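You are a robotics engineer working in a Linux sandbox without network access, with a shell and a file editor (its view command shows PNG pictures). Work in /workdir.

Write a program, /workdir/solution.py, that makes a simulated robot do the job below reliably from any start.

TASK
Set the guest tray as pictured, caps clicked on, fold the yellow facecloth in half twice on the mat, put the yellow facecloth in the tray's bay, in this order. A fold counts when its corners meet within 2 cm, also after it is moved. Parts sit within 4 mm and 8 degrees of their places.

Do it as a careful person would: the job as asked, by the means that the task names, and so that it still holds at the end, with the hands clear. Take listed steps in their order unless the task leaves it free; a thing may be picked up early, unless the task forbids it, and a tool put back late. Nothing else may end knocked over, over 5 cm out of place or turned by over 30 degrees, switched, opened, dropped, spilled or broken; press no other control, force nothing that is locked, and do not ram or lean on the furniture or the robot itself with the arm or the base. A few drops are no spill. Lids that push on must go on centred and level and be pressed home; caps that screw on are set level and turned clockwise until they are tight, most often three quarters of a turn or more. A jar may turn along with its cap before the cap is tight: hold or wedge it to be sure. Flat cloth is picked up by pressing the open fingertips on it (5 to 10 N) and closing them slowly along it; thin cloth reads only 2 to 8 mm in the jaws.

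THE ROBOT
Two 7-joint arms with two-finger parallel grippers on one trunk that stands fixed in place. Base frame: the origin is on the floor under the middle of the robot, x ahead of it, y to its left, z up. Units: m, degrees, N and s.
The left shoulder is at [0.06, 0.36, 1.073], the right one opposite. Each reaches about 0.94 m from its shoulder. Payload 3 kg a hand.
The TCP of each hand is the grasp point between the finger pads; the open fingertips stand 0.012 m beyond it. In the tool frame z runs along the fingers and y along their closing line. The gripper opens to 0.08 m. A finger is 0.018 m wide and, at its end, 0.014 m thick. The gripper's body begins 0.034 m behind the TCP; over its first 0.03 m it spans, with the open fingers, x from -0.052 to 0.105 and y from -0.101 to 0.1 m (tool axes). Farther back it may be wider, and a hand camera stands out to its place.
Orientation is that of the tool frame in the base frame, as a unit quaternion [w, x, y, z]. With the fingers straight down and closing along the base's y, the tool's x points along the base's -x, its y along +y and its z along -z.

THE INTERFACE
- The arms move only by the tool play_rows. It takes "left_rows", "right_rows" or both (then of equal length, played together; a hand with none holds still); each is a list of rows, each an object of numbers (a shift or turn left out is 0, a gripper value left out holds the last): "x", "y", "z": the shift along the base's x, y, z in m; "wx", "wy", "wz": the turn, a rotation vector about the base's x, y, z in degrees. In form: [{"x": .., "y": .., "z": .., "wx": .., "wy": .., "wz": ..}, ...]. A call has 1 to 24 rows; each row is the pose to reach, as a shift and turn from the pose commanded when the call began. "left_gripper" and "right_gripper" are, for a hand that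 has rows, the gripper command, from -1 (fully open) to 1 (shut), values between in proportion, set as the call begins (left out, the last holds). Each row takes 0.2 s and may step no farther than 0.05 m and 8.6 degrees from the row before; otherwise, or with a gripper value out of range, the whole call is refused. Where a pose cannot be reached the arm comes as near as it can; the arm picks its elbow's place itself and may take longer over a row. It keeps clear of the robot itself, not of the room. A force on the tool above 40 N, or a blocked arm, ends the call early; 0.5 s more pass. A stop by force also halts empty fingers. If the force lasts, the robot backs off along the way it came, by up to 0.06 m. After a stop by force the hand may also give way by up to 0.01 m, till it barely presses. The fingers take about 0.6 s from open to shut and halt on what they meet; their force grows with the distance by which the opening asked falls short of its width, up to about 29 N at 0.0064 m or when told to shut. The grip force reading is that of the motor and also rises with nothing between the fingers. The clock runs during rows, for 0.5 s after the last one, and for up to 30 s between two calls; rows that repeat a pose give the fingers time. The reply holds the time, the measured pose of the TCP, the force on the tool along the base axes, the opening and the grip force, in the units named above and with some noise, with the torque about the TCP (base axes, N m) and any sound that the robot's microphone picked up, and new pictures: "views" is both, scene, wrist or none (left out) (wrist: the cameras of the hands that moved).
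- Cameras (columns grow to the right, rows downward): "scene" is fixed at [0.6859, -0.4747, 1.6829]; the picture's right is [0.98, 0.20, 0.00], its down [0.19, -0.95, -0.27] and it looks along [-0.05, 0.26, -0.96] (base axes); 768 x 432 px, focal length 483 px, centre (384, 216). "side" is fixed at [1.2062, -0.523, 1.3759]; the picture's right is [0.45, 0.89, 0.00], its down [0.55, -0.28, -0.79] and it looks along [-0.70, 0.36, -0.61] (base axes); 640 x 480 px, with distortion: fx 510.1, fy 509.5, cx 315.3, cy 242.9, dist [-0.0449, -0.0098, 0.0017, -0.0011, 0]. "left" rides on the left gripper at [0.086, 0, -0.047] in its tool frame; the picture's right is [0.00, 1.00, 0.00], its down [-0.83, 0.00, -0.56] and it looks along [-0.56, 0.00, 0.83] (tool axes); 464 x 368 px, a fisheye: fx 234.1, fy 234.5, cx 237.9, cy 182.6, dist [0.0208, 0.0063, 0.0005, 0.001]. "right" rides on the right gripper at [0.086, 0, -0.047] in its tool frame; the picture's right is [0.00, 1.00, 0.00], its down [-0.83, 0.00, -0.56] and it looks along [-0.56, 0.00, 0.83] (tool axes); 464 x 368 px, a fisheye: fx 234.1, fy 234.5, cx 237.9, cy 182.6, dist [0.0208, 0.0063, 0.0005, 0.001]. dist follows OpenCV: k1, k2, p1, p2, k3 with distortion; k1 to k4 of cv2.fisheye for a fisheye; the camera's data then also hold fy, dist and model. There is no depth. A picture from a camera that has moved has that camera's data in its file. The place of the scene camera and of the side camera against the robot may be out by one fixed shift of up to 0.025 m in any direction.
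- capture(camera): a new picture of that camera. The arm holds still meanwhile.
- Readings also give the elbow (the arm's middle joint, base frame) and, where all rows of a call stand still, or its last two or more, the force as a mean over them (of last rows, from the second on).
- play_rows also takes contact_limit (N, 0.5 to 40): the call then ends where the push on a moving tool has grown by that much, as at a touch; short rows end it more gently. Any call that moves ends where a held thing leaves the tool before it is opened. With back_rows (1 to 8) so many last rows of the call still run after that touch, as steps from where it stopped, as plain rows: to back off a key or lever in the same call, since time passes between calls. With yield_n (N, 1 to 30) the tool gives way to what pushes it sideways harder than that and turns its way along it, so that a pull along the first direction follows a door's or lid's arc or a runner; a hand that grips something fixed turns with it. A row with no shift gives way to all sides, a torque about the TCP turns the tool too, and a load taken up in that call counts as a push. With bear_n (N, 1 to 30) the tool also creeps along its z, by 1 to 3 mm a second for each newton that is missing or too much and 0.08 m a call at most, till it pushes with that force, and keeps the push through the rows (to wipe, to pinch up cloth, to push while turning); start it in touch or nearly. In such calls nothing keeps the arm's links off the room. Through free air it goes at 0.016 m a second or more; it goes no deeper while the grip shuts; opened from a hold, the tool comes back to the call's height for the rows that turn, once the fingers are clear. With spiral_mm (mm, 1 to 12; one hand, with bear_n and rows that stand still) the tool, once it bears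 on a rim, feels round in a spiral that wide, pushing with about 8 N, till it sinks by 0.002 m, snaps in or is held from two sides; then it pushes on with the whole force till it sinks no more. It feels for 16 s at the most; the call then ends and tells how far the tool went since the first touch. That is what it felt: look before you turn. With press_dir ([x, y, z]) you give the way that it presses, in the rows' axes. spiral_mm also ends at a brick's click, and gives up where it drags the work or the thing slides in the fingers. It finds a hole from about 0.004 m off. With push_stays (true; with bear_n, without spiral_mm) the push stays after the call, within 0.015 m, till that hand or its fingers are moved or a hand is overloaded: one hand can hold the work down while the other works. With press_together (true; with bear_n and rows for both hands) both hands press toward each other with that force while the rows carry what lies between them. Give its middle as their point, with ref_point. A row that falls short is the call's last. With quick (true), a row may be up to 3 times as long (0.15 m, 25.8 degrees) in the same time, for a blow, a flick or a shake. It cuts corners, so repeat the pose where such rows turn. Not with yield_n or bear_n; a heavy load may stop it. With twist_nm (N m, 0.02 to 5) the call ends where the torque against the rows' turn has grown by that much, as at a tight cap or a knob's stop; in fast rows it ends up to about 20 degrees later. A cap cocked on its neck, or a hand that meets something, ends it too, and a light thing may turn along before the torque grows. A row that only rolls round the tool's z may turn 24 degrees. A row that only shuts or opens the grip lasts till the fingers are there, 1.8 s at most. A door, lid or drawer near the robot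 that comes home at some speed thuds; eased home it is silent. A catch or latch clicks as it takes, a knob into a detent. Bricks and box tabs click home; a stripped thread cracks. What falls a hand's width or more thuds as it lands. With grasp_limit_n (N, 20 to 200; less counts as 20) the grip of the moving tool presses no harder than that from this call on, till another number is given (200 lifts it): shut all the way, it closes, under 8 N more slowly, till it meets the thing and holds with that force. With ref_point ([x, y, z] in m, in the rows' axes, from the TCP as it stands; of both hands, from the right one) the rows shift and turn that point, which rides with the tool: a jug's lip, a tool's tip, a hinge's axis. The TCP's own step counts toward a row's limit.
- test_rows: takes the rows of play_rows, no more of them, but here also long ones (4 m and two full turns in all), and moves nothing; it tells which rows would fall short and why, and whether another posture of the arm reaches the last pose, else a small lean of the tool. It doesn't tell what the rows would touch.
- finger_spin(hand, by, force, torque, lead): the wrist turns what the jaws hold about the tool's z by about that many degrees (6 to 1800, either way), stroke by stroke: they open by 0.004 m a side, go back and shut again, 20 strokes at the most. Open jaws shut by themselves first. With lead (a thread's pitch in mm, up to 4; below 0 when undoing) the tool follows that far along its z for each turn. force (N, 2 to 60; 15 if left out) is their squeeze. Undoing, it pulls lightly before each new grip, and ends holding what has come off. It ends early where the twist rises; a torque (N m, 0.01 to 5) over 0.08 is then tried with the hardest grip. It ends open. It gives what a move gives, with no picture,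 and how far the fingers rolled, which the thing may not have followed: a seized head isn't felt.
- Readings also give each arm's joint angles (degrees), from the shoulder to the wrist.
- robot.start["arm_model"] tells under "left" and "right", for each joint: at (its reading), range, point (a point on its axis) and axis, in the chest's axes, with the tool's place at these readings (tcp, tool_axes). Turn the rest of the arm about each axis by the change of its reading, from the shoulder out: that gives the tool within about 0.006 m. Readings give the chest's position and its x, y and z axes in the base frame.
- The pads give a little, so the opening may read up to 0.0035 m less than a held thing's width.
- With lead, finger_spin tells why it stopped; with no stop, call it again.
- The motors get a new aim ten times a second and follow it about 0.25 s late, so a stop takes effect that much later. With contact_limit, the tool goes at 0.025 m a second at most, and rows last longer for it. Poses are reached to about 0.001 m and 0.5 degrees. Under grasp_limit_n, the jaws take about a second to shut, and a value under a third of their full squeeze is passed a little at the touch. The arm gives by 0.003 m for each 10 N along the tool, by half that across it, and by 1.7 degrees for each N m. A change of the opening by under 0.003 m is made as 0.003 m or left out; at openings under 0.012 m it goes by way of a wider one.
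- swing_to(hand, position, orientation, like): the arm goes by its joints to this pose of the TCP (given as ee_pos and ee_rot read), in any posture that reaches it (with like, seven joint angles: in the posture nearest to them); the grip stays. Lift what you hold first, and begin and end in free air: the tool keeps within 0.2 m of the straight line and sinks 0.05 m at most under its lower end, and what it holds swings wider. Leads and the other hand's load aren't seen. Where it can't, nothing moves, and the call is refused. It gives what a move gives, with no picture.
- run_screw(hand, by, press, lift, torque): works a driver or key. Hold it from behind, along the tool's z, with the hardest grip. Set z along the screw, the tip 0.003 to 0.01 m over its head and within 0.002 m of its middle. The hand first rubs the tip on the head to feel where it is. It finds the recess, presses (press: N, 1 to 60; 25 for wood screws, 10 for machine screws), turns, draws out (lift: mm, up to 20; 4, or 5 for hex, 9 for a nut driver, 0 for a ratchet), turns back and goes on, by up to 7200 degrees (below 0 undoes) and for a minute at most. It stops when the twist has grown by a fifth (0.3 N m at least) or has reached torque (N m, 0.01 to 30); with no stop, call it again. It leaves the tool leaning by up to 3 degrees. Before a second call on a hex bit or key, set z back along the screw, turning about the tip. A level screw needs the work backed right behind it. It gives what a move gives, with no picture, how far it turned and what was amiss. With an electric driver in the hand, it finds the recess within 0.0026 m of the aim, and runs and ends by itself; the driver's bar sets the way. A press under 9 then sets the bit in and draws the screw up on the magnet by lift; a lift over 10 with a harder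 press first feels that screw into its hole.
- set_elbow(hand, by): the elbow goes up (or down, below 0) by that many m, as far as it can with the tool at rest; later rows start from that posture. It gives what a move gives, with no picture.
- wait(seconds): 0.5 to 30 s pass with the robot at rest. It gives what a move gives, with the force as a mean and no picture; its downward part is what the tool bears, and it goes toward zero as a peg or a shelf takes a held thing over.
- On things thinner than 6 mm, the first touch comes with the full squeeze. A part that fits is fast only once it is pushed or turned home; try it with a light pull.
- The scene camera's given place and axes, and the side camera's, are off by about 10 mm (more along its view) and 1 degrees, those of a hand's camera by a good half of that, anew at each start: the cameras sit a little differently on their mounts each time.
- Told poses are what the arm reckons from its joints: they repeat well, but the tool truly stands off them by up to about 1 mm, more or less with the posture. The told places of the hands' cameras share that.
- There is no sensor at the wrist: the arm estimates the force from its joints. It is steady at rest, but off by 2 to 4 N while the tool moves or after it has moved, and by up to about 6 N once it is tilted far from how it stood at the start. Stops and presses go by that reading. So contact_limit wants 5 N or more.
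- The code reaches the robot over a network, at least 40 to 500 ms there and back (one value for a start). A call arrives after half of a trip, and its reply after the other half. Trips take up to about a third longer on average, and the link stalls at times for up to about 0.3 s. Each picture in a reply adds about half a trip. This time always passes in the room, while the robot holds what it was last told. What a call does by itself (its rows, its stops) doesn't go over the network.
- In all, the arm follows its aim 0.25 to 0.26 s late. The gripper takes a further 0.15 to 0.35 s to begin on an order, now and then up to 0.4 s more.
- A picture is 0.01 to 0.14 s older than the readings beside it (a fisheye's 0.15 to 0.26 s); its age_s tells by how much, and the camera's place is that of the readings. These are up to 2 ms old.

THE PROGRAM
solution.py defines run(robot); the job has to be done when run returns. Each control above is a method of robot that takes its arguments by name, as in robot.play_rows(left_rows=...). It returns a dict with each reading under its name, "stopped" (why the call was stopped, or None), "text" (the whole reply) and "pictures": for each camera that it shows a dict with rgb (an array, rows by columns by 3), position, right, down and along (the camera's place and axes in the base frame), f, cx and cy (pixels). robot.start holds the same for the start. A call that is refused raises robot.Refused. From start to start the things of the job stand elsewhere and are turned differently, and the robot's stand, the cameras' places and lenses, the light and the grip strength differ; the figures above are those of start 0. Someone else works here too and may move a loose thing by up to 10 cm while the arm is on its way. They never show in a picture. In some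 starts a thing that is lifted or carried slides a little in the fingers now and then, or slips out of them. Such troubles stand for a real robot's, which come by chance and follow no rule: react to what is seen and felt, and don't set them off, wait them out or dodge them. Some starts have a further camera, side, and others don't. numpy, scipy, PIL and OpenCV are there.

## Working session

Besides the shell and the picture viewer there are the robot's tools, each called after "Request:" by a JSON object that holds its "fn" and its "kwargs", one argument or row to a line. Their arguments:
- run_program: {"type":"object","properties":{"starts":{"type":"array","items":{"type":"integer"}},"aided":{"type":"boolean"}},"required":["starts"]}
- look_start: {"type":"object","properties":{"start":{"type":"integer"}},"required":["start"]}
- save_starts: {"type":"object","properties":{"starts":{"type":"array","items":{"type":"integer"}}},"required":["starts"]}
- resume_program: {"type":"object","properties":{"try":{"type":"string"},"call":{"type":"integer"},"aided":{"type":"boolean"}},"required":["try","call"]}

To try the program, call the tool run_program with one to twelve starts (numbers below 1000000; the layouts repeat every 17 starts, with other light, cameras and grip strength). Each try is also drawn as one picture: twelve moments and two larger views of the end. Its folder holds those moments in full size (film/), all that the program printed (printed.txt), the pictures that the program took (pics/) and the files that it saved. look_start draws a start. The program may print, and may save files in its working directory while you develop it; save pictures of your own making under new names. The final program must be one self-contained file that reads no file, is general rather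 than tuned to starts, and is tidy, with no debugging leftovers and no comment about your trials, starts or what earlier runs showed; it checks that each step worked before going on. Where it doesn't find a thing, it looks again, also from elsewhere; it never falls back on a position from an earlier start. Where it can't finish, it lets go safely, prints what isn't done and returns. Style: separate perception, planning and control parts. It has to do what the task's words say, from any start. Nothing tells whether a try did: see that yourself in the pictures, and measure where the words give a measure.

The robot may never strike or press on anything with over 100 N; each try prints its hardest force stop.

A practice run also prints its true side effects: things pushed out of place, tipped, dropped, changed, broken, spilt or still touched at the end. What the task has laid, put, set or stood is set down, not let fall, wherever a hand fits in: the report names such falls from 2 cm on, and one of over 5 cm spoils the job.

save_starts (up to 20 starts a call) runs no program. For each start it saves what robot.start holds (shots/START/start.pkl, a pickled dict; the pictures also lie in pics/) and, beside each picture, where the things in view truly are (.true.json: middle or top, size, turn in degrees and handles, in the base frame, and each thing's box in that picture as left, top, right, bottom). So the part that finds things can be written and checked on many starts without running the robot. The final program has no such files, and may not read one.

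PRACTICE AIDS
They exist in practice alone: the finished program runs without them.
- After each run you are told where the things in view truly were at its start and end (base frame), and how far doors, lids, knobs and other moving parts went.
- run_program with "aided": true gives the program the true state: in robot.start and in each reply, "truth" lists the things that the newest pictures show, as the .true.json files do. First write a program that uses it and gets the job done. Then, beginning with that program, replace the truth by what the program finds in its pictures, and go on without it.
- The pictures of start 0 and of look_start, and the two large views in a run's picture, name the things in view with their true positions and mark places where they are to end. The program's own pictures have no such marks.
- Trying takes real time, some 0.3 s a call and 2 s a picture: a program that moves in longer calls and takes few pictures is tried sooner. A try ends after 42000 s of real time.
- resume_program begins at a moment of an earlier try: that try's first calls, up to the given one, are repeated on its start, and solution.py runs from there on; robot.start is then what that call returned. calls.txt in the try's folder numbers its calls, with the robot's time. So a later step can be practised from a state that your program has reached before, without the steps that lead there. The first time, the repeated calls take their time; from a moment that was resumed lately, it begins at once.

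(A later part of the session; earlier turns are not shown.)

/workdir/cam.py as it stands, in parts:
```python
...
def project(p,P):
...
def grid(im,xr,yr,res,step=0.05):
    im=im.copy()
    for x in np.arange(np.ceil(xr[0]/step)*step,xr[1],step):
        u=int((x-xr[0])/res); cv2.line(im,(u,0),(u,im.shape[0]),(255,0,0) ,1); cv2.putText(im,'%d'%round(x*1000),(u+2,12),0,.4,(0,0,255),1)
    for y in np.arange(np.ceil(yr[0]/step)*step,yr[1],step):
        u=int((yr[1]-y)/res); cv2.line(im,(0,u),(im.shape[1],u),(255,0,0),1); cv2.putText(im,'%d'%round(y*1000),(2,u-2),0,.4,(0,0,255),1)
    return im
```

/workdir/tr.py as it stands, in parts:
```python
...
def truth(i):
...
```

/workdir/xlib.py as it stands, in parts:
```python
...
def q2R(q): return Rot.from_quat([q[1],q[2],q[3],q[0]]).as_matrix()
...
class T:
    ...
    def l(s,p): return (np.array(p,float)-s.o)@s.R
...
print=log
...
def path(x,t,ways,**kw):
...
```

View /workdir/v/a.png

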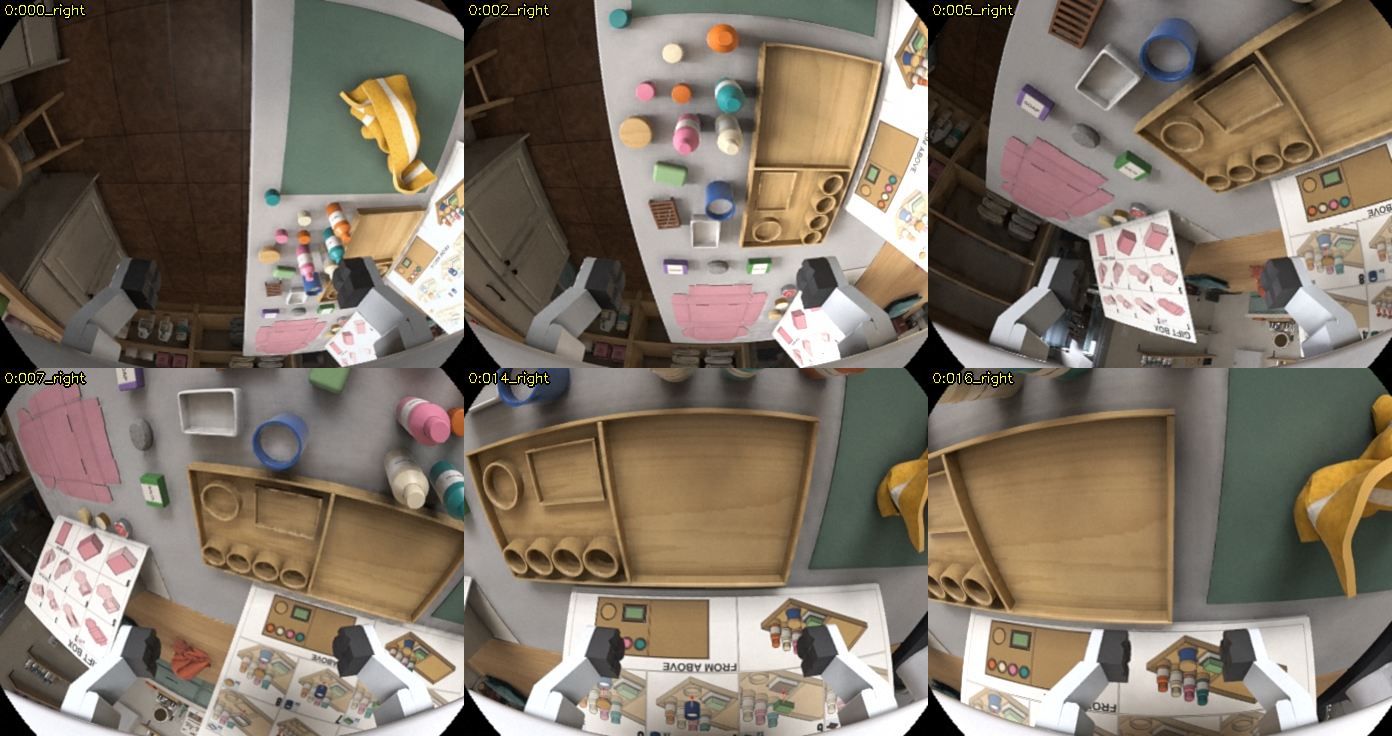

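```bash
cd /workdir; python -c "
import pickle,json
s=pickle.load(open('shots/0/start.pkl','rb'))
print(s.keys())
print(json.dumps(s['arm_model']['right']))
print({k:(v if k!='rgb' else v.shape) for k,v in s['pictures']['right'].items()})
print(s['text'][:1500])
for i in range(17):
    s=pickle.load(open(f'shots/{i}/start.pkl','rb')); print(i,list(s['pictures']),s['right_ee_pos'],s['left_ee_pos'],s['pictures']['scene']['position'].round(2),s['pictures']['scene']['rgb'].shape,s['pictures']['right']['rgb'].shape,s['pictures']['right']['f'])
"; cat runs/002_start0/printed.txt | head -60
```

```text
dict_keys(['stopped', 'text', 'clock', 'left_ee_pos', 'left_ee_rot', 'left_force', 'left_ft_torque', 'left_gripper_width', 'left_finger_force', 'left_joint angles', 'left_elbow', 'right_ee_pos', 'right_ee_rot', 'right_force', 'right_ft_torque', 'right_gripper_width', 'right_finger_force', 'right_joint angles', 'right_elbow', 'chest position', 'chest axes', 'pictures', 'arm_model'])
{"at": [-7.05, -30.51, 2.67, 158.63, 1.7, 51.85, -5.85], "range": [[-164.0, 164.0], [-99.0, 99.0], [-164.0, 164.0], [6.0, 174.0], [-164.0, 164.0], [-33.0, 179.0], [-209.0, 119.0]], "point": [[0.06, -0.36, 0.0], [0.06, -0.36, 0.0], [-0.0992, -0.3403, 0.2722], [-0.0283, -0.3452, 0.3141], [0.3231, -0.3785, 0.1418], [0.3231, -0.3785, 0.1418], [0.4107, -0.3874, 0.0349]], "axis": [[0.0, 0.0, 1.0], [0.1227, 0.9924, 0.0], [-0.5039, 0.0623, 0.8615], [0.0828, 0.9963, -0.0236], [0.7826, -0.0797, -0.6175], [0.1011, 0.9949, -0.0003], [0.0003, -0.0003, -1.0]], "slides": [false, false, false, false, false, false, false], "tcp": [0.4107, -0.3874, -0.0651], "tool_axes": [[-1.0, -0.0009, -0.0003], [-0.0009, 1.0, -0.0003], [0.0003, -0.0003, -1.0]]}
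{'position': array([ 0.3244, -0.3872,  1.056 ]), 'right': array([-3.0e-04,  1.0e+00, -1.5e-03]), 'down': array([0.8265, 0.0011, 0.5631]), 'along': array([ 0.5631, -0.0011, -0.8265]), 'f': 234.1, 'cx': 237.9, 'cy': 182.6, 'fy': 234.5, 'dist': array([0.0208, 0.0063, 0.0005, 0.001 ]), 'model': 'fisheye', 'age_s': 0.199, 'rgb': (368, 464, 3)}
clock: 0.0
left_ee_pos: [0.4084, 0.0426, 1.0772]
left_ee_rot: [0.0, 0.0, 1.0, 0.0]
left_force: [0.0, 0.0, 0.0]
left_ft_torque: [0.0, 0.0, 0.0]
left_gripper_width: 0.08
left_finger_force: 0.2
left_joint angles: [35.4, -13.3, 6.6, 132.4, 1.7, 60.8, 40.9]
left_elbow: [0.0601, 0.3481, 1.399]
right_ee_pos: [0.4109, -0.3873, 1.0078]
right_ee_rot: [0.0, 0.0, 1.0, 0.0]
right_force: [0.0, 0.0, 0.0]
right_ft_torque: [0.0, 0.0, 0.0]
right_gripper_width: 0.08
right_finger_force: 0.0
right_joint angles: [-7.0, -30.5, 2.7, 158.6, 1.7, 51.9, -5.9]
right_elbow: [-0.0279, -0.3451, 1.387]
chest position: [-0.0001, 0.0001, 1.0731]
chest axes: [[1.0, 0.0, 0.0], [0.0, 1.0, 0.0], [0.0, 0.0, 1.0]]
0 ['scene', 'right', 'left', 'side'] [0.4109, -0.3873, 1.0078] [0.4084, 0.0426, 1.0772] [ 0.69 -0.47  1.68] (432, 768, 3) (368, 464, 3) 234.1
1 ['scene', 'right', 'left', 'side'] [0.4932, -0.3493, 1.0733] [0.5607, 0.1262, 1.0898] [ 0.86 -0.32  1.68] (432, 768, 3) (368, 464, 3) 234.1
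2 ['scene', 'right', 'left', 'side'] [0.5551, -0.3904, 1.0473] [0.4824, 0.0534, 1.0139] [ 0.77 -0.37  1.68] (432, 768, 3) (368, 464, 3) 234.1
3 ['scene', 'right', 'left', 'side'] [0.3598, -0.5195, 1.0319] [0.4798, -0.0711, 1.0139] [ 0.44 -0.37  1.69] (432, 768, 3) (368, 464, 3) 234.1
4 ['scene', 'right', 'left', 'side'] [0.4565, -0.2627, 0.9904] [0.6106, 0.127, 0.9957] [ 0.84 -0.42  1.63] (432, 768, 3) (368, 464, 3) 234.1
5 ['scene', 'right', 'left', 'side'] [0.4364, -0.3783, 1.0477] [0.546, 0.1042, 1.0886] [ 0.59 -0.16  1.75] (432, 768, 3) (368, 464, 3) 234.1
6 ['scene', 'right', 'left', 'side'] [0.3855, -0.4954, 1.0122] [0.4794, -0.0752, 1.0152] [ 0.46 -0.53  1.67] (432, 768, 3) (368, 464, 3) 234.1
7 ['scene', 'right', 'left', 'side'] [0.4651, -0.3182, 0.992] [0.479, 0.0764, 1.0458] [ 0.6  -0.32  1.7 ] (432, 768, 3) (368, 464, 3) 234.1
8 ['scene', 'right', 'left', 'side'] [0.6098, -0.2994, 0.984] [0.6485, 0.1765, 1.016] [ 0.75 -0.31  1.67] (432, 768, 3) (368, 464, 3) 234.1
9 ['scene', 'right', 'left', 'side'] [0.4392, -0.3884, 1.0471] [0.6217, 0.0243, 1.0793] [ 0.68 -0.52  1.67] (432, 768, 3) (368, 464, 3) 234.1
10 ['scene', 'right', 'left', 'side'] [0.4019, -0.4886, 1.0764] [0.4816, -0.0597, 1.0308] [ 0.4  -0.4   1.71] (432, 768, 3) (368, 464, 3) 234.1
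11 ['scene', 'right', 'left', 'side'] [0.5046, -0.4603, 1.0161] [0.5927, -0.0075, 1.0606] [ 0.46 -0.4   1.79] (432, 768, 3) (368, 464, 3) 234.1
12 ['scene', 'right', 'left', 'side'] [0.3755, -0.3643, 1.0558] [0.4826, 0.0578, 1.0436] [ 0.53 -0.34  1.69] (432, 768, 3) (368, 464, 3) 234.1
13 ['scene', 'right', 'left', 'side'] [0.3832, -0.3589, 1.0541] [0.4839, 0.0383, 0.991] [ 0.49 -0.42  1.79] (432, 768, 3) (368, 464, 3) 234.1
14 ['scene', 'right', 'left', 'side'] [0.5269, -0.3967, 1.0536] [0.5516, 0.1478, 1.0732] [ 0.81 -0.32  1.7 ] (432, 768, 3) (368, 464, 3) 234.1
15 ['scene', 'right', 'left', 'side'] [0.4018, -0.3503, 1.0549] [0.4799, 0.0707, 1.0371] [ 0.59 -0.42  1.7 ] (432, 768, 3) (368, 464, 3) 234.1
16 ['scene', 'right', 'left', 'side'] [0.3944, -0.4115, 1.026] [0.6137, 0.0114, 1.0259] [ 0.52 -0.57  2.  ] (432, 768, 3) (368, 464, 3) 234.1
/workdir/runs/002_start0 ['Refused', 'start']
<class 'list'> ['soap dish', 'soap rest', 'guest soap', 'cotton pot', 'pot lid', 'shampoo bottle', 'lotion bottle', 'shower gel bottle', 'bath oil bottle', 'bottle cap', 'yellow facecloth', 'mat', "tray's bay"]
 t 2.5 right [0.6845, -0.234, 0.9982] F [-0.9, 0.6, -1.2] w 0.08 gf 0.1 q [1.1, 19.7, 11.5, 103.4, -4.6, 57.5, 14.4]  
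clock: 2.5
left_ee_pos: [0.4082, 0.0424, 1.0773]
left_ee_rot: [0.001, 0.0, 1.0, 0.0]
left_force: [-0.5, -1.5, 1.3]
left_ft_torque: [0.21, 0.01, 0.05]
left_gripper_width: 0.08
left_finger_force: 0.0
left_joint angles: [35.4, -13.3, 6.6, 132.4, 1.7, 60.8, 40.9]
left_elbow: [0.0601, 0.3481, 1.399]
right_ee_pos: [0.6845, -0.234, 0.9982]
right_ee_rot: [-0.001, 0.0, 1.0, -0.001]
right_force: [-0.9, 0.6, -1.2]
right_ft_torque: [-0.06, -0.12, -0.1]
right_gripper_width: 0.08
right_finger_force: 0.1
right_joint angles: [1.1, 19.7, 11.5, 103.4, -4.6, 57.5, 14.4]
right_elbow: [0.2419, -0.34, 1.3429]
right joints allow a turn about the tool's z of: [110.0, -250.0]
chest position: [-0.0003, 0.0, 1.0731]
chest axes: [[1.0, 0.0001, 0.0002], [-0.0001, 1.0, 0.0001], [-0.0002, -0.0001, 1.0]]
1.5597541332244873
dict_keys(['stopped', 'text', 'taken', 'truth', 'pictures']) taken 2.692920684814453
 t 5.8 right [0.8051, -0.1843, 0.9486] F [0.4, -2.7, -2.1] w 0.08 gf 0.1 q [-2.5, 37.1, 17.6, 94.0, -14.6, 26.0, -23.8]  
 t 8.7 right [0.7849, -0.1841, 0.9487] F [1.1, -1.9, -1.6] w 0.08 gf 0.0 q [-10.9, 35.8, 26.7, 98.9, -24.5, 25.0, -61.9]  
0 right hand would fall short: row 12, 13, 14, 15, 16, 17, 18, 19, 20 (row 12: the arm is stretched; short by 0.01 m and 3.0 degrees; no clear posture reaches the last pose from here)
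20 right hand would fall short: row 15, 16, 17, 18, 19, 20 (row 15: the arm is stretched; short by 0.006 m and 2.0 degrees; no clear posture reaches the last pose from here)
40 right hand would fall short: row 19, 20 (row 19: the arm is stretched; short by 0.013 m and 4.0 degrees; no clear posture reaches the last pose from here)
55 right hand would fall short: row 19, 20 (row 19: the arm is stretched; short by 0.003 m and 1.0 degrees; no clear posture reaches the last pose from here)
 t 12.4 right [0.684, -0.0844, 0.8982] F [0.7, -1.6, -1.4] w 0.08 gf 0.0 q [0.5, 37.9, 27.6, 94.8, -21.3, 52.5, -53.7]  
 t 14.4 right [0.5978, -0.0848, 0.8482] F [0.6, 0.0, -1.1] w 0.0402 gf 0.0 q [0.0, 31.3, 27.7, 114.9, -22.9, 38.7, -47.8]  
 t 19.3 right [0.598, -0.0842, 0.7646] F [1.3, -1.4, 0.2] w 0.0402 gf 0.1 q [3.2, 41.8, 23.2, 111.9, -29.7, 32.0, -43.4]  
 t 21.7 right [0.5982, -0.0843, 0.7635] F [3.3, -2.2, -0.6] w 0.0039 gf 28.7 q [3.2, 41.9, 23.1, 111.8, -29.8, 32.0, -43.4]  
 t 23.9 right [0.5835, -0.0841, 0.7638] F [4.6, -1.4, -0.3] w 0.0039 gf 29.0 q [3.5, 40.4, 23.0, 114.8, -30.2, 30.4, -42.1]  
{'name': "tray's bay", 'top': [0.668, -0.084, 0.748], 'size': [0.16, 0.16], 'yaw': 0.0}
clock: 23.9
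left_ee_pos: [0.4085, 0.0425, 1.0772]
left_ee_rot: [0.0, 0.0, 1.0, 0.0]
left_force: [0.5, -0.6, 0.2]
left_ft_torque: [0.12, -0.01, 0.05]
left_gripper_width: 0.08
left_finger_force: 0.1
left_joint angles: [35.3, -13.3, 6.7, 132.4, 1.7, 60.8, 40.9]
left_elbow: [0.0601, 0.3481, 1.399]
right_ee_pos: [0.5835, -0.0841, 0.7638]
right_ee_rot: [-0.001, 0.707, -0.707, 0.001]
right_force: [4.6, -1.4, -0.3]
right_ft_torque: [0.4, 0.2, -0.07]
right_gripper_width: 0.0039
right_finger_force: 29.0
right_joint angles: [3.5, 40.4, 23.0, 114.8, -30.2, 30.4, -42.1]
right_elbow: [0.3201, -0.3122, 1.2649]
right joints allow a turn about the tool's z of: [130.0, -180.0]
chest position: [-0.0, 0.0001, 1.0731]
chest axes: [[1.0, 0.0, -0.0001], [0.0, 1.0, 0.0], [0.0001, 0.0, 1.0]]
{'name': "tray's bay", 'top': [0.668, -0.084, 0.748], 'size': [0.16, 0.16], 'yaw': 0.0}
42.558387994766235
```

```bash
cd /workdir; cat > /tmp/f.py <<'E'
import pickle,numpy as np,cv2,sys
sys.path.insert(0,'/workdir')
from cam import *
from xlib import q2R
ims=[]
for k in (0,3):
    s=pickle.load(open(f'shots/{k}/start.pkl','rb')); p=s['pictures']['right']; R=q2R(s['right_ee_rot']); t=np.array(s['right_ee_pos'])
    ys=np.arange(-.11,.11,.00025); zs=np.arange(.025,-.06,-.00025); Y,Z=np.meshgrid(ys,zs)
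    P=np.stack([Y*0+.009,Y,Z],-1)@R.T+t
    uv=project(p,P).astype(np.float32); im=cv2.remap(p['rgb'],uv[...,0],uv[...,1],cv2.INTER_CUBIC)
    im=(255*(im/255.)**.7).astype(np.uint8)
    ims.append(grid(im,(-.11,.11),(-.06,.025),.00025,.02))
cv2.imwrite('v/a.png',np.vstack(ims)[:,:,::-1])
E
python /tmp/f.py
```

```text
(no output)
```

View /workdir/v/a.png

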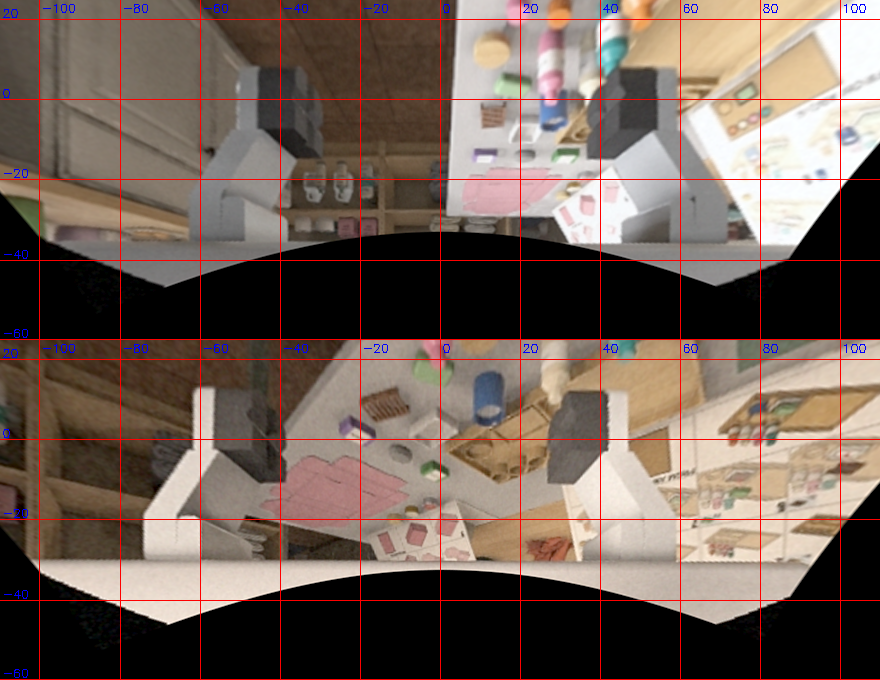

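```bash
mkdir -p /workdir/src /workdir/exp; cd /workdir; cat > src/a_base.py <<'E'
"""Set the guest tray, fold the facecloth twice on the mat and lay it in the tray's bay.

Everything is reckoned in the bench frame: its origin is on the table top under the middle
of the mat, x runs toward the tray, y toward the instruction board and z up. A hand's pose
is the vector (x, y, z, yaw, pitch, roll) in metres and degrees. At yaw 0 the jaws close
along y and the hand camera looks toward +x; pitch leans the fingers toward the yaw.
"""
from dataclasses import dataclass, field

import cv2
import numpy as np
from scipy import ndimage
from scipy.optimize import least_squares
from scipy.spatial.transform import Rotation


# ======================================================================================
# Geometry
# ======================================================================================

FINGERS_DOWN = np.diag([-1.0, 1.0, -1.0])


class Trouble(Exception):
    """A step could not be done."""


def wrap(angle, near=0.0, period=360.0):
    """The equivalent of an angle that lies nearest to another."""
    return (angle - near + period / 2) % period - period / 2 + near


def heading(vector):
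    return float(np.degrees(np.arctan2(vector[1], vector[0])))


def direction(degrees):
    return np.array([np.cos(np.radians(degrees)), np.sin(np.radians(degrees))])


def length(vector):
    return float(np.linalg.norm(vector))


def pose(xy, z, yaw, pitch=0.0, roll=0.0):
    return np.array([xy[0], xy[1], z, yaw, pitch, roll], float)


def raised(hand_pose, by):
    return hand_pose + [0, 0, by, 0, 0, 0]


def at_height(hand_pose, z):
    return raised(hand_pose, z - hand_pose[2])


@dataclass
class Frame:
    """A rigid transform; calling it maps points from the frame into its parent."""
    origin: np.ndarray
    axes: np.ndarray

    @staticmethod
    def level(x, y, z, yaw):
        return Frame(np.array([x, y, z], float), Rotation.from_euler("z", yaw, degrees=True).as_matrix())

    @staticmethod
    def of_hand(hand_pose):
        yaw, pitch, roll = hand_pose[3:]
        turn = Rotation.from_euler("ZYX", [yaw, -pitch, roll], degrees=True).as_matrix()
        return Frame(np.array(hand_pose[:3], float), turn @ FINGERS_DOWN)

    @staticmethod
    def of_step(step):
        """From a shift and a rotation vector in radians."""
        return Frame(np.array(step[:3], float), Rotation.from_rotvec(step[3:6]).as_matrix())

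    def __call__(self, points):
        return np.asarray(points, float) @ self.axes.T + self.origin

    def __matmul__(self, other):
        return Frame(self(other.origin), self.axes @ other.axes)

    def inverse(self):
        return Frame(-self.origin @ self.axes, self.axes.T)

    def local(self, points):
        return (np.asarray(points, float) - self.origin) @ self.axes

    @property
    def xy(self):
        return self.origin[:2]

    @property
    def yaw(self):
        return heading(self.axes[:, 0])

    def hand_pose(self, near_yaw):
        yaw, pitch, roll = Rotation.from_matrix(self.axes @ FINGERS_DOWN).as_euler("ZYX", degrees=True)
        return np.array([*self.origin, wrap(yaw, near_yaw), -pitch, roll])
E
cat > src/b_view.py <<'E'


# ======================================================================================
# Perception: pictures
# ======================================================================================

class View:
    """A picture with its lens and its camera's frame."""

    def __init__(self, picture, bench, mount=None):
        self.rgb = picture["rgb"]
        self.focal = np.array([picture["f"], picture.get("fy", picture["f"])])
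        self.centre = np.array([picture["cx"], picture["cy"]])
        self.fisheye = picture.get("model") == "fisheye"
        self.dist = picture.get("dist")
        axes = Rotation.from_matrix(np.column_stack([picture[k] for k in ("right", "down", "along")]))
        self.told = Frame(np.array(picture["position"], float), axes.as_matrix())
        self.place(bench, mount)

    def place(self, bench, mount=None):
        """Put the camera into the bench frame, corrected by the error of its mount."""
        self.frame = bench.inverse() @ self.told
        if mount is not None:
            self.frame = self.frame @ mount

    def project(self, points):
        local = self.frame.local(points)
        xy, depth = local[..., :2], local[..., 2:]
        if self.fisheye:
            radius = np.maximum(np.linalg.norm(xy, axis=-1, keepdims=True), 1e-9)
            angle = np.arctan2(radius, depth)
            xy = xy / radius * angle * np.polyval([*self.dist[::-1], 1.0], angle ** 2)
        else:
            xy = xy / np.maximum(depth, 1e-6)
            if self.dist is not None:
                square = np.minimum(np.sum(xy ** 2, axis=-1, keepdims=True), 2.0)
                xy = xy * np.polyval([self.dist[4], self.dist[1], self.dist[0], 1.0], square)
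        return xy * self.focal + self.centre
E
cat > src/f_rig.py <<'E'


# ======================================================================================
# Control: the arms
# ======================================================================================

FULL_OPENING = 0.08
ROWS_PER_CALL = 20
CAMERA_IN_HAND = np.array([0.086, 0.0, -0.047])


def steps_between(start, goal, step=0.04, turn=7.5):
    """How many rows a straight move takes."""
    change = goal - start
    return max(1, int(np.ceil(max(length(change[:3]) / step, np.abs(change[3:]).sum() / turn))))


def line(start, goal, count):
    return [start + (goal - start) * (k + 1) / count for k in range(count)]


class Rig:
    """Both arms and the cameras, addressed in the bench frame."""

    def __init__(self, robot):
        self.robot = robot
        self.reading = robot.start
        self.bench = Frame.level(0, 0, 0, 0)
        self.mounts = {}

    def shoulder(self, side):
        chest = Frame(np.array(self.reading["chest position"]), np.array(self.reading["chest axes"]).T)
        return self.bench.local(chest(self.robot.start["arm_model"][side]["point"][0]))

    def frame(self, side):
        w, x, y, z = self.reading[side + "_ee_rot"]
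        axes = Rotation.from_quat([x, y, z, w]).as_matrix()
        return self.bench.inverse() @ Frame(np.array(self.reading[side + "_ee_pos"]), axes)

    def pose(self, side):
        """The measured pose, its yaw unwound as far as the wrist is."""
        frame = self.frame(side)
        outward = heading(frame.origin - self.shoulder(side))
        return frame.hand_pose(outward - self.reading[side + "_joint angles"][6])

    def width(self, side):
        return self.reading[side + "_gripper_width"]

    def force(self, side):
        return np.array(self.reading[side + "_force"]) @ self.bench.axes

    def look(self, camera):
        picture = self.robot.capture(camera=camera)["pictures"][camera]
        return View(picture, self.bench, self.mounts.get(camera))

    def _rows(self, start, poses):
        rows = []
        first = Frame.of_hand(start)
        for goal in map(Frame.of_hand, poses):
            turn = Rotation.from_matrix(goal.axes @ first.axes.T).as_rotvec(degrees=True)
            values = [*self.bench.axes @ (goal.origin - first.origin), *self.bench.axes @ turn]
            rows.append(dict(zip(("x", "y", "z", "wx", "wy", "wz"), map(float, values))))
        return rows

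    def play(self, paths, openings=None, **options):
        """Run a list of poses for each hand named, one pose a row. Returns why it stopped, or None."""
        starts = {side: self.pose(side) for side in paths}
        count = len(next(iter(paths.values())))
        size = int(np.ceil(count / np.ceil(count / ROWS_PER_CALL)))
        for first in range(0, count, size):
            arguments = dict(options)
            for side, path in paths.items():
                part = path[first:first + size]
                arguments[side + "_rows"] = self._rows(starts[side], part)
                starts[side] = part[-1]
                if openings and side in openings and first == 0:
                    arguments[side + "_gripper"] = float(np.clip(1 - 2 * openings[side] / FULL_OPENING, -1, 1))
            self.reading = self.robot.play_rows(**arguments)
            if self.reading["stopped"]:
                return self.reading["stopped"]
        return None

    def move_both(self, routes, openings=None, step=0.04, hold=0, **options):
        """Take each hand named along straight legs through its poses, all in step."""
        now = {side: self.pose(side) for side in routes}
        paths = {side: [] for side in routes}
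        for leg in zip(*routes.values()):
            count = max(steps_between(now[side], goal, step) for side, goal in zip(routes, leg))
            for side, goal in zip(routes, leg):
                paths[side] += line(now[side], goal, count)
                now[side] = goal
        return self.play({side: path + [path[-1]] * hold for side, path in paths.items()}, openings, **options)

    def move(self, side, *route, opening=None, **options):
        return self.move_both({side: route}, None if opening is None else {side: opening}, **options)

    def stay(self, sides, rows, opening=None, **options):
        """Hold the pose for some rows, to work the fingers or to press."""
        openings = None if opening is None else {side: opening for side in sides}
        return self.play({side: [self.pose(side)] * rows for side in sides}, openings, **options)

    def reaches(self, side, *route):
        """Whether the arm can follow straight legs through these poses from where it is."""
        now = start = self.pose(side)
        path = []
        for goal in route:
            path += line(now, goal, steps_between(now, goal, 0.3, 60))
            now = goal
        answer = self.robot.test_rows(**{side + "_rows": self._rows(start, path)})["text"]
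        return "short" not in answer
E
cat > dev.py <<'E'
"development hooks: logging wrapper round the robot"
import pickle,numpy as np,time,os
def log(*a):
    with open('log.txt','a') as f: print(*a,file=f)
class Rec:
    def __init__(s,robot):
        s._r=robot; s.start=robot.start; s.Refused=robot.Refused; s.n=0; s.truth={}; s.caps=[]; s.tag=''; s.last=robot.start; s._note(robot.start)
    def _note(s,r):
        t=r.get('truth')
        if t:
            caps=[x for x in t if x['name']=='bottle cap']
            if caps: s.caps=caps
            for x in t: s.truth[x['name']]=x
    def __getattr__(s,name):
        f=getattr(s._r,name)
        def call(**k):
            r=f(**k); s.n+=1; s._note(r)
            opt={a:b for a,b in k.items() if not a.endswith('_rows')}
            if name=='test_rows': log(' #%d test'%s.n,r['text'][:150].replace('\n',' '))
            elif name=='capture':
                log(' #%d capture'%s.n,k['camera'],s.tag)
                os.makedirs('d',exist_ok=True)
                pickle.dump(dict(picture=r['pictures'][k['camera']],camera=k['camera'],truth=r.get('truth'),tag=s.tag,reading={a:b for a,b in s.last.items() if a not in('pictures','text','truth')}),open('d/%03d.pkl'%s.n,'wb'))
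            else:
                s.last=r
                sides=[h for h in('left','right') if h+'_rows' in k or k.get('hand')==h] or ['right']
                extra=[l for l in r['text'].split('\n') if not l.startswith(('left_','right_','clock','chest','right joints','left joints'))]
                log(' #%d %s t=%.1f'%(s.n,name if name!='play_rows' else 'n=%d'%len(k[sides[0]+'_rows']),r['clock']),{a:(round(b,3) if isinstance(b,float) else b) for a,b in opt.items()} or '',*['%s %s F%s w%.1f g%.0f'%(h[0],r[h+'_ee_pos'],r[h+'_force'],1000*r[h+'_gripper_width'],r[h+'_finger_force']) for h in sides],'STOP '+str(r['stopped']) if r['stopped'] else '',' | '.join(extra)[:300])
            return r
        return call
E
cat > build.py <<'E'
import sys,glob
# build.py [exp file]  -> solution.py ; lib.py (no experiment) is always written too
src=''.join(open(f).read() for f in sorted(glob.glob('/workdir/src/*.py')))
open('/workdir/lib.py','w').write(src)
if len(sys.argv)>1: src+="\n\nimport sys; sys.path.insert(0,'/workdir')\nfrom dev import *\n"+open(sys.argv[1]).read()
open('/workdir/solution.py','w').write(src)
E
cat > exp/collect.py <<'E'
def cam_pose(xy,h,yaw,pitch):
    f=Frame.of_hand(pose([0,0],0,yaw,pitch)); along=f.axes@[-.563,0,.8265]
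    c=np.r_[xy,0]-along*h/-along[2]
    return np.r_[c-f.axes@CAMERA_IN_HAND,yaw,pitch,0]
def run(robot):
    R=Rec(robot); g=Rig(R); m=R.truth['mat']; g.bench=Frame.level(*m['top'][:2],.74,m['yaw'])
    L=lambda p:g.bench.local(p)
    def look(tag,c='right'): R.tag=tag; return g.look(c)
    sh=g.shoulder('right'); az=heading(-sh)
    p=g.pose('left'); g.move('left',pose(L([.3,.4,1.1]),.36,p[3]))
    g.move('right',at_height(g.pose('right'),.3))
    for dy,pi,h in((-60,-30,.26),(20,-10,.24),(100,-34,.3),(170,-20,.24)):
        g.move('right',cam_pose([0,-.02],h,az+dy,pi),hold=1); look('cal')
    look('scene','scene')
    for x in(.16,.3,.45):
        a=heading(np.r_[x,-.12]-sh[:2]); q=cam_pose([x,-.1],.27,a+170,-34)
        if g.reaches('right',q): g.move('right',q,hold=1); look('survey')
    for x in(.45,.3,.16):
        a=heading(np.r_[x,-.12]-sh[:2]); q=cam_pose([x,-.1],.25,a,0)
        if g.reaches('right',q): g.move('right',q,hold=1); look('survey2')
    # cloth
    c=R.truth['yellow facecloth']; C=L(c['own_corners']); tail=(C[0]+C[3])/2; a=heading(C[2]-tail); mid=(C[1]+(C[2]+tail)/2+L(c['centre']))/3
    g.move('right',pose(mid,.15,a),opening=.08); g.move('right',pose(mid,.018,a),step=.03); g.stay(['right'],5,.012)
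    g.move('right',pose(mid,.06,a),pose([-.04,-.11],.06,0),pose([-.04,-.11],.022,0),step=.025); g.stay(['right'],4,.06); g.move('right',pose([-.04,-.11],.15,0))
    t=L(R.truth["tray's bay"]['top']); w=t[:2]+[-.088,.0]
    g.move('right',pose(w,.12,90),opening=.03,hold=1); look('wall')
    g.move('right',pose(w,.024,90),step=.03); g.stay(['right'],5,0)
    g.move('right',pose(w,.044,90,0,0),step=.01)
    g.move('right',pose(w+[-.31,0],.044,90),step=.02); g.move('right',pose(w+[-.31,0],.0275,90),step=.01); g.stay(['right'],3,.03); g.move('right',pose(w+[-.31,0],.15,90))
    for yaw,pi,h in((90,-25,.16),(45,-34,.2),(0,-15,.15),(130,-20,.18),(90,0,.2)):
        q=cam_pose([.135,.07],h,yaw,pi)
        if g.reaches('right',q): g.move('right',q,hold=1); look('tray'); log(L(R.truth["tray's bay"]['top']),R.truth["tray's bay"]['yaw'])
    look('scene','scene')
    for n in ['shampoo bottle','lotion bottle','shower gel bottle','bath oil bottle','pot lid','cotton pot','guest soap','soap rest','soap dish']:
        c=L(R.truth[n]['centre']); a=heading(c-sh); far=length((c-sh)[:2])>.74
        q=pose(c,.14,a) if not far else pose(c[:2]-.07*direction(a),.13,a+175,-35)
        if g.reaches('right',at_height(g.pose('right'),.16),at_height(q,.16),q): g.move('right',at_height(g.pose('right'),.16),at_height(q,.16),q,hold=1,opening=.05); look(n)
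    for n in['soap rest','soap dish']:
        c=L(R.truth[n]['centre']); a=heading(c-sh); log(n,length((c-sh)[:2]))
        for back in(0,.02):
          for pi in(-25,-35,-45):
            q=pose(c[:2]-back*direction(a),.016,a+180,pi); log(back,pi); g.reaches('right',raised(q,.05),q)
    w2=w+[-.31,0]
    g.move('right',at_height(g.pose('right'),.18),pose(w2,.18,90),opening=.03); g.move('right',pose(w2,.027,90),step=.03); g.stay(['right'],5,0)
    g.move('right',pose(w2,.044,90),step=.01); g.move('right',pose(w,.044,90),step=.02); g.move('right',pose(w,.0245,90),step=.01); g.stay(['right'],3,.03); g.move('right',pose(w,.15,90),hold=1); look('wall')
E
python build.py exp/collect.py; python -c "import lib"
```

```text
(no output)
```

Request:
{"fn": "run_program", "kwargs": {
  "starts": [15,1,8,3,13],
  "aided": true
}}

```text
start 15: the program ran to its end; ended at 137 s after 109 calls; force stops 1, the hardest at 46 N; side effects: none; picture: runs/011_start15/film.png
truly, at the start (base frame, m): soap dish middle [0.937, -0.234, 0.749], turned 6.0 degrees; soap rest middle [0.907, -0.311, 0.746], turned -4.0 degrees; guest soap middle [0.824, -0.327, 0.749], turned 63.0 degrees; cotton pot middle [0.824, -0.213, 0.763], turned -9.0 degrees; pot lid middle [0.752, -0.321, 0.749], turned 153.0 degrees; shampoo bottle middle [0.542, -0.351, 0.78], turned -165.0 degrees; lotion bottle middle [0.708, -0.247, 0.78], turned 25.0 degrees; shower gel bottle middle [0.761, -0.247, 0.78], turned 3.0 degrees; bath oil bottle middle [0.594, -0.205, 0.78], turned -2.0 degrees; bottle cap middle [0.596, -0.331, 0.748], turned -6.0 degrees; bottle cap middle [0.646, -0.333, 0.748], turned -37.0 degrees; bottle cap middle [0.607, -0.285, 0.748], turned -3.0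 degrees; bottle cap middle [0.653, -0.273, 0.748], turned -102.0 degrees; yellow facecloth middle [0.428, -0.187, 0.766], its own corners [[0.373, -0.27, 0.756], [0.431, -0.212, 0.746], [0.574, -0.168, 0.754], [0.359, -0.246, 0.769]], 30% lying open; mat top [0.415, -0.164, 0.743], turned 0.0 degrees; tray's bay top [0.685, -0.084, 0.748], turned 0.0 degrees
truly, at the end (base frame, m): soap dish middle [0.937, -0.234, 0.749], turned 6.0 degrees; soap rest middle [0.907, -0.311, 0.746], turned -4.0 degrees; guest soap middle [0.824, -0.327, 0.749], turned 63.0 degrees; cotton pot middle [0.824, -0.213, 0.763], turned -9.0 degrees; pot lid middle [0.752, -0.321, 0.749], turned 153.0 degrees; shampoo bottle middle [0.542, -0.351, 0.78], turned -165.0 degrees; lotion bottle middle [0.708, -0.247, 0.78], turned 25.0 degrees; shower gel bottle middle [0.761, -0.247, 0.78], turned 3.0 degrees; bath oil bottle middle [0.594, -0.205, 0.78], turned -2.0 degrees; bottle cap middle [0.596, -0.331, 0.748], turned -6.0 degrees; bottle cap middle [0.646, -0.333, 0.748], turned -37.0 degrees; bottle cap middle [0.607, -0.285, 0.748], turned -3.0 degrees; bottle cap middle [0.653, -0.273, 0.748], turned -102.0 degrees; yellow facecloth middle [0.373, -0.271, 0.762], its own corners [[0.327, -0.347, 0.756], [0.412, -0.275, 0.746], [0.505, -0.277, 0.746], [0.291, -0.295, 0.748]], 30% lying open; mat top [0.415, -0.164, 0.743], turned 0.0 degrees; tray's bay top [0.652, -0.084, 0.748], turned 0.0 degrees

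start 1: the program ran to its end; ended at 165 s after 110 calls; force stops 0; side effects: none; picture: runs/011_start1/film.png
truly, at the start (base frame, m): soap dish middle [0.916, -0.172, 0.749], turned -9.0 degrees; soap rest middle [0.934, -0.256, 0.746], turned -64.0 degrees; guest soap middle [0.855, -0.261, 0.749], turned 109.0 degrees; cotton pot middle [0.837, -0.192, 0.763], turned 2.0 degrees; pot lid middle [0.76, -0.238, 0.749], turned 2.0 degrees; shampoo bottle middle [0.662, -0.165, 0.78], turned 179.0 degrees; lotion bottle middle [0.717, -0.167, 0.78], turned 4.0 degrees; shower gel bottle middle [0.766, -0.16, 0.78], turned -1.0 degrees; bath oil bottle middle [0.61, -0.183, 0.78], turned -10.0 degrees; bottle cap middle [0.611, -0.236, 0.748], turned -6.0 degrees; bottle cap middle [0.612, -0.289, 0.748], turned 44.0 degrees; bottle cap middle [0.661, -0.263, 0.748], turned 104.0 degrees; bottle cap middle [0.676, -0.216, 0.748], turned -1.0 degrees; yellow facecloth middle [0.384, -0.094, 0.77], its own corners [[0.31, -0.173, 0.752], [0.38, -0.127, 0.746], [0.474, -0.008, 0.764], [0.31, -0.131, 0.767]], 23% lying open; mat top [0.415, -0.114, 0.743], turned 0.0 degrees; tray's bay top [0.685, -0.034, 0.748], turned 0.0 degrees
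truly, at the end (base frame, m): soap dish middle [0.916, -0.172, 0.749], turned -9.0 degrees; soap rest middle [0.934, -0.256, 0.746], turned -64.0 degrees; guest soap middle [0.855, -0.261, 0.749], turned 109.0 degrees; cotton pot middle [0.837, -0.192, 0.763], turned 2.0 degrees; pot lid middle [0.76, -0.238, 0.749], turned 2.0 degrees; shampoo bottle middle [0.662, -0.165, 0.78], turned 179.0 degrees; lotion bottle middle [0.717, -0.167, 0.78], turned 4.0 degrees; shower gel bottle middle [0.766, -0.16, 0.78], turned -1.0 degrees; bath oil bottle middle [0.61, -0.183, 0.78], turned -10.0 degrees; bottle cap middle [0.611, -0.236, 0.748], turned -6.0 degrees; bottle cap middle [0.612, -0.289, 0.748], turned 44.0 degrees; bottle cap middle [0.661, -0.263, 0.748], turned 104.0 degrees; bottle cap middle [0.676, -0.216, 0.748], turned -1.0 degrees; yellow facecloth middle [0.381, -0.22, 0.762], its own corners [[0.297, -0.181, 0.746], [0.371, -0.258, 0.746], [0.456, -0.097, 0.746], [0.314, -0.174, 0.771]], 32% lying open; mat top [0.415, -0.114, 0.743], turned 0.0 degrees; tray's bay top [0.681, -0.032, 0.748], turned 0.0 degrees

start 8: the program ran to its end; ended at 122 s after 111 calls; force stops 1, the hardest at 47 N; side effects: none; picture: runs/011_start8/film.png
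truly, at the start (base frame, m): soap dish middle [0.907, -0.134, 0.749], turned -1.0 degrees; soap rest middle [0.908, -0.224, 0.746], turned -84.0 degrees; guest soap middle [0.831, -0.225, 0.749], turned 119.0 degrees; cotton pot middle [0.804, -0.12, 0.763], turned 24.0 degrees; pot lid middle [0.732, -0.173, 0.749], turned 171.0 degrees; shampoo bottle middle [0.645, -0.113, 0.78], turned 8.0 degrees; lotion bottle middle [0.742, -0.108, 0.78], turned 13.0 degrees; shower gel bottle middle [0.741, -0.242, 0.78], turned -7.0 degrees; bath oil bottle middle [0.595, -0.103, 0.78], turned 1.0 degrees; bottle cap middle [0.583, -0.243, 0.748], turned 132.0 degrees; bottle cap middle [0.668, -0.178, 0.748], turned -15.0 degrees; bottle cap middle [0.584, -0.17, 0.748], turned 151.0 degrees; bottle cap middle [0.67, -0.232, 0.748], turned -81.0 degrees; yellow facecloth middle [0.386, -0.041, 0.765], its own corners [[0.3, -0.092, 0.752], [0.378, -0.061, 0.746], [0.521, -0.095, 0.764], [0.295, -0.06, 0.759]], 31% lying open; mat top [0.415, -0.064, 0.743], turned 0.0 degrees; tray's bay top [0.685, 0.016, 0.748], turned 0.0 degrees
truly, at the end (base frame, m): soap dish middle [0.907, -0.134, 0.749], turned -1.0 degrees; soap rest middle [0.908, -0.224, 0.746], turned -84.0 degrees; guest soap middle [0.831, -0.225, 0.749], turned 119.0 degrees; cotton pot middle [0.804, -0.12, 0.763], turned 24.0 degrees; pot lid middle [0.732, -0.173, 0.749], turned 171.0 degrees; shampoo bottle middle [0.645, -0.113, 0.78], turned 8.0 degrees; lotion bottle middle [0.742, -0.108, 0.78], turned 13.0 degrees; shower gel bottle middle [0.741, -0.242, 0.78], turned -7.0 degrees; bath oil bottle middle [0.595, -0.103, 0.78], turned 1.0 degrees; bottle cap middle [0.583, -0.243, 0.748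], turned 132.0 degrees; bottle cap middle [0.668, -0.178, 0.748], turned -15.0 degrees; bottle cap middle [0.584, -0.17, 0.748], turned 151.0 degrees; bottle cap middle [0.67, -0.232, 0.748], turned -81.0 degrees; yellow facecloth middle [0.364, -0.168, 0.765], its own corners [[0.284, -0.227, 0.752], [0.352, -0.215, 0.746], [0.497, -0.167, 0.762], [0.279, -0.171, 0.747]], 29% lying open; mat top [0.415, -0.064, 0.743], turned 0.0 degrees; tray's bay top [0.681, 0.016, 0.748], turned 0.0 degrees

start 3: the program ran to its end; ended at 123 s after 107 calls; force stops 1, the hardest at 46 N; side effects: none; picture: runs/011_start3/film.png
truly, at the start (base frame, m): soap dish middle [0.785, -0.522, 0.749], turned -44.0 degrees; soap rest middle [0.737, -0.594, 0.746], turned -69.0 degrees; guest soap middle [0.668, -0.521, 0.749], turned -111.0 degrees; cotton pot middle [0.701, -0.444, 0.763], turned -42.0 degrees; pot lid middle [0.615, -0.469, 0.749], turned -46.0 degrees; shampoo bottle middle [0.57, -0.332, 0.78], turned -26.0 degrees; lotion bottle middle [0.578, -0.514, 0.78], turned 15.0 degrees; shower gel bottle middle [0.625, -0.381, 0.78], turned 12.0 degrees; bath oil bottle middle [0.543, -0.278, 0.78], turned 112.0 degrees; bottle cap middle [0.546, -0.464, 0.748], turned 38.0 degrees; bottle cap middle [0.556, -0.409, 0.748], turned 10.0 degrees; bottle cap middle [0.523, -0.371, 0.748], turned 15.0 degrees; bottle cap middle [0.453, -0.363, 0.748], turned -175.0 degrees; yellow facecloth middle [0.491, -0.085, 0.767], its own corners [[0.397, -0.123, 0.752], [0.478, -0.105, 0.746], [0.609, -0.163, 0.757], [0.404, -0.081, 0.766]], 29% lying open; mat top [0.46, -0.126, 0.743], turned -45.0 degrees; tray's bay top [0.708, -0.26, 0.748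], turned -45.0 degrees
truly, at the end (base frame, m): soap dish middle [0.785, -0.522, 0.749], turned -44.0 degrees; soap rest middle [0.737, -0.594, 0.746], turned -69.0 degrees; guest soap middle [0.668, -0.521, 0.749], turned -111.0 degrees; cotton pot middle [0.701, -0.444, 0.763], turned -42.0 degrees; pot lid middle [0.615, -0.469, 0.749], turned -46.0 degrees; shampoo bottle middle [0.57, -0.332, 0.78], turned -26.0 degrees; lotion bottle middle [0.578, -0.514, 0.78], turned 15.0 degrees; shower gel bottle middle [0.625, -0.381, 0.78], turned 12.0 degrees; bath oil bottle middle [0.543, -0.278, 0.78], turned 112.0 degrees; bottle cap middle [0.546, -0.464, 0.748], turned 38.0 degrees; bottle cap middle [0.556, -0.409, 0.748], turned 10.0 degrees; bottle cap middle [0.523, -0.371, 0.748], turned 15.0 degrees; bottle cap middle [0.453, -0.363, 0.748], turned -175.0 degrees; yellow facecloth middle [0.354, -0.176, 0.764], its own corners [[0.343, -0.11, 0.746], [0.343, -0.208, 0.746], [0.409, -0.287, 0.75], [0.356, -0.096, 0.746]], 29% lying open; mat top [0.46, -0.126, 0.743], turned -45.0 degrees; tray's bay top [0.705, -0.255, 0.748], turned -45.0 degrees

start 13: the program ran to its end; ended at 137 s after 111 calls; force stops 1, the hardest at 46 N; side effects: none; picture: runs/011_start13/film.png
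truly, at the start (base frame, m): soap dish middle [0.866, -0.468, 0.749], turned -54.0 degrees; soap rest middle [0.823, -0.522, 0.746], turned -49.0 degrees; guest soap middle [0.726, -0.448, 0.749], turned 145.0 degrees; cotton pot middle [0.792, -0.395, 0.763], turned -139.0 degrees; pot lid middle [0.701, -0.333, 0.749], turned 101.0 degrees; shampoo bottle middle [0.646, -0.25, 0.78], turned -51.0 degrees; lotion bottle middle [0.798, -0.616, 0.78], turned 112.0 degrees; shower gel bottle middle [0.571, -0.292, 0.78], turned -10.0 degrees; bath oil bottle middle [0.496, -0.298, 0.78], turned -167.0 degrees; bottle cap middle [0.563, -0.361, 0.748], turned 44.0 degrees; bottle cap middle [0.611, -0.336, 0.748], turned 144.0 degrees; bottle cap middle [0.65, -0.446, 0.748], turned -52.0 degrees; bottle cap middle [0.63, -0.386, 0.748], turned -73.0 degrees; yellow facecloth middle [0.51, -0.086, 0.766], its own corners [[0.41, -0.091, 0.757], [0.492, -0.101, 0.746], [0.613, -0.194, 0.757], [0.423, -0.063, 0.765]], 30% lying open; mat top [0.531, -0.056, 0.743], turned -45.0 degrees; tray's bay top [0.778, -0.19, 0.748], turned -45.0 degrees
truly, at the end (base frame, m): soap dish middle [0.866, -0.468, 0.749], turned -54.0 degrees; soap rest middle [0.823, -0.522, 0.746], turned -49.0 degrees; guest soap middle [0.726, -0.448, 0.749], turned 145.0 degrees; cotton pot middle [0.792, -0.395, 0.763], turned -139.0 degrees; pot lid middle [0.701, -0.333, 0.749], turned 101.0 degrees; shampoo bottle middle [0.646, -0.25, 0.78], turned -51.0 degrees; lotion bottle middle [0.798, -0.616, 0.78], turned 112.0 degrees; shower gel bottle middle [0.571, -0.292, 0.78], turned -10.0 degrees; bath oil bottle middle [0.496, -0.298, 0.78], turned -167.0 degrees; bottle cap middle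 [0.563, -0.361, 0.748], turned 44.0 degrees; bottle cap middle [0.611, -0.336, 0.748], turned 144.0 degrees; bottle cap middle [0.65, -0.446, 0.748], turned -52.0 degrees; bottle cap middle [0.63, -0.386, 0.748], turned -73.0 degrees; yellow facecloth middle [0.43, -0.103, 0.764], its own corners [[0.329, -0.108, 0.746], [0.423, -0.118, 0.746], [0.525, -0.205, 0.748], [0.355, -0.064, 0.75]], 31% lying open; mat top [0.531, -0.056, 0.743], turned -45.0 degrees; tray's bay top [0.774, -0.188, 0.748], turned -45.0 degrees
```

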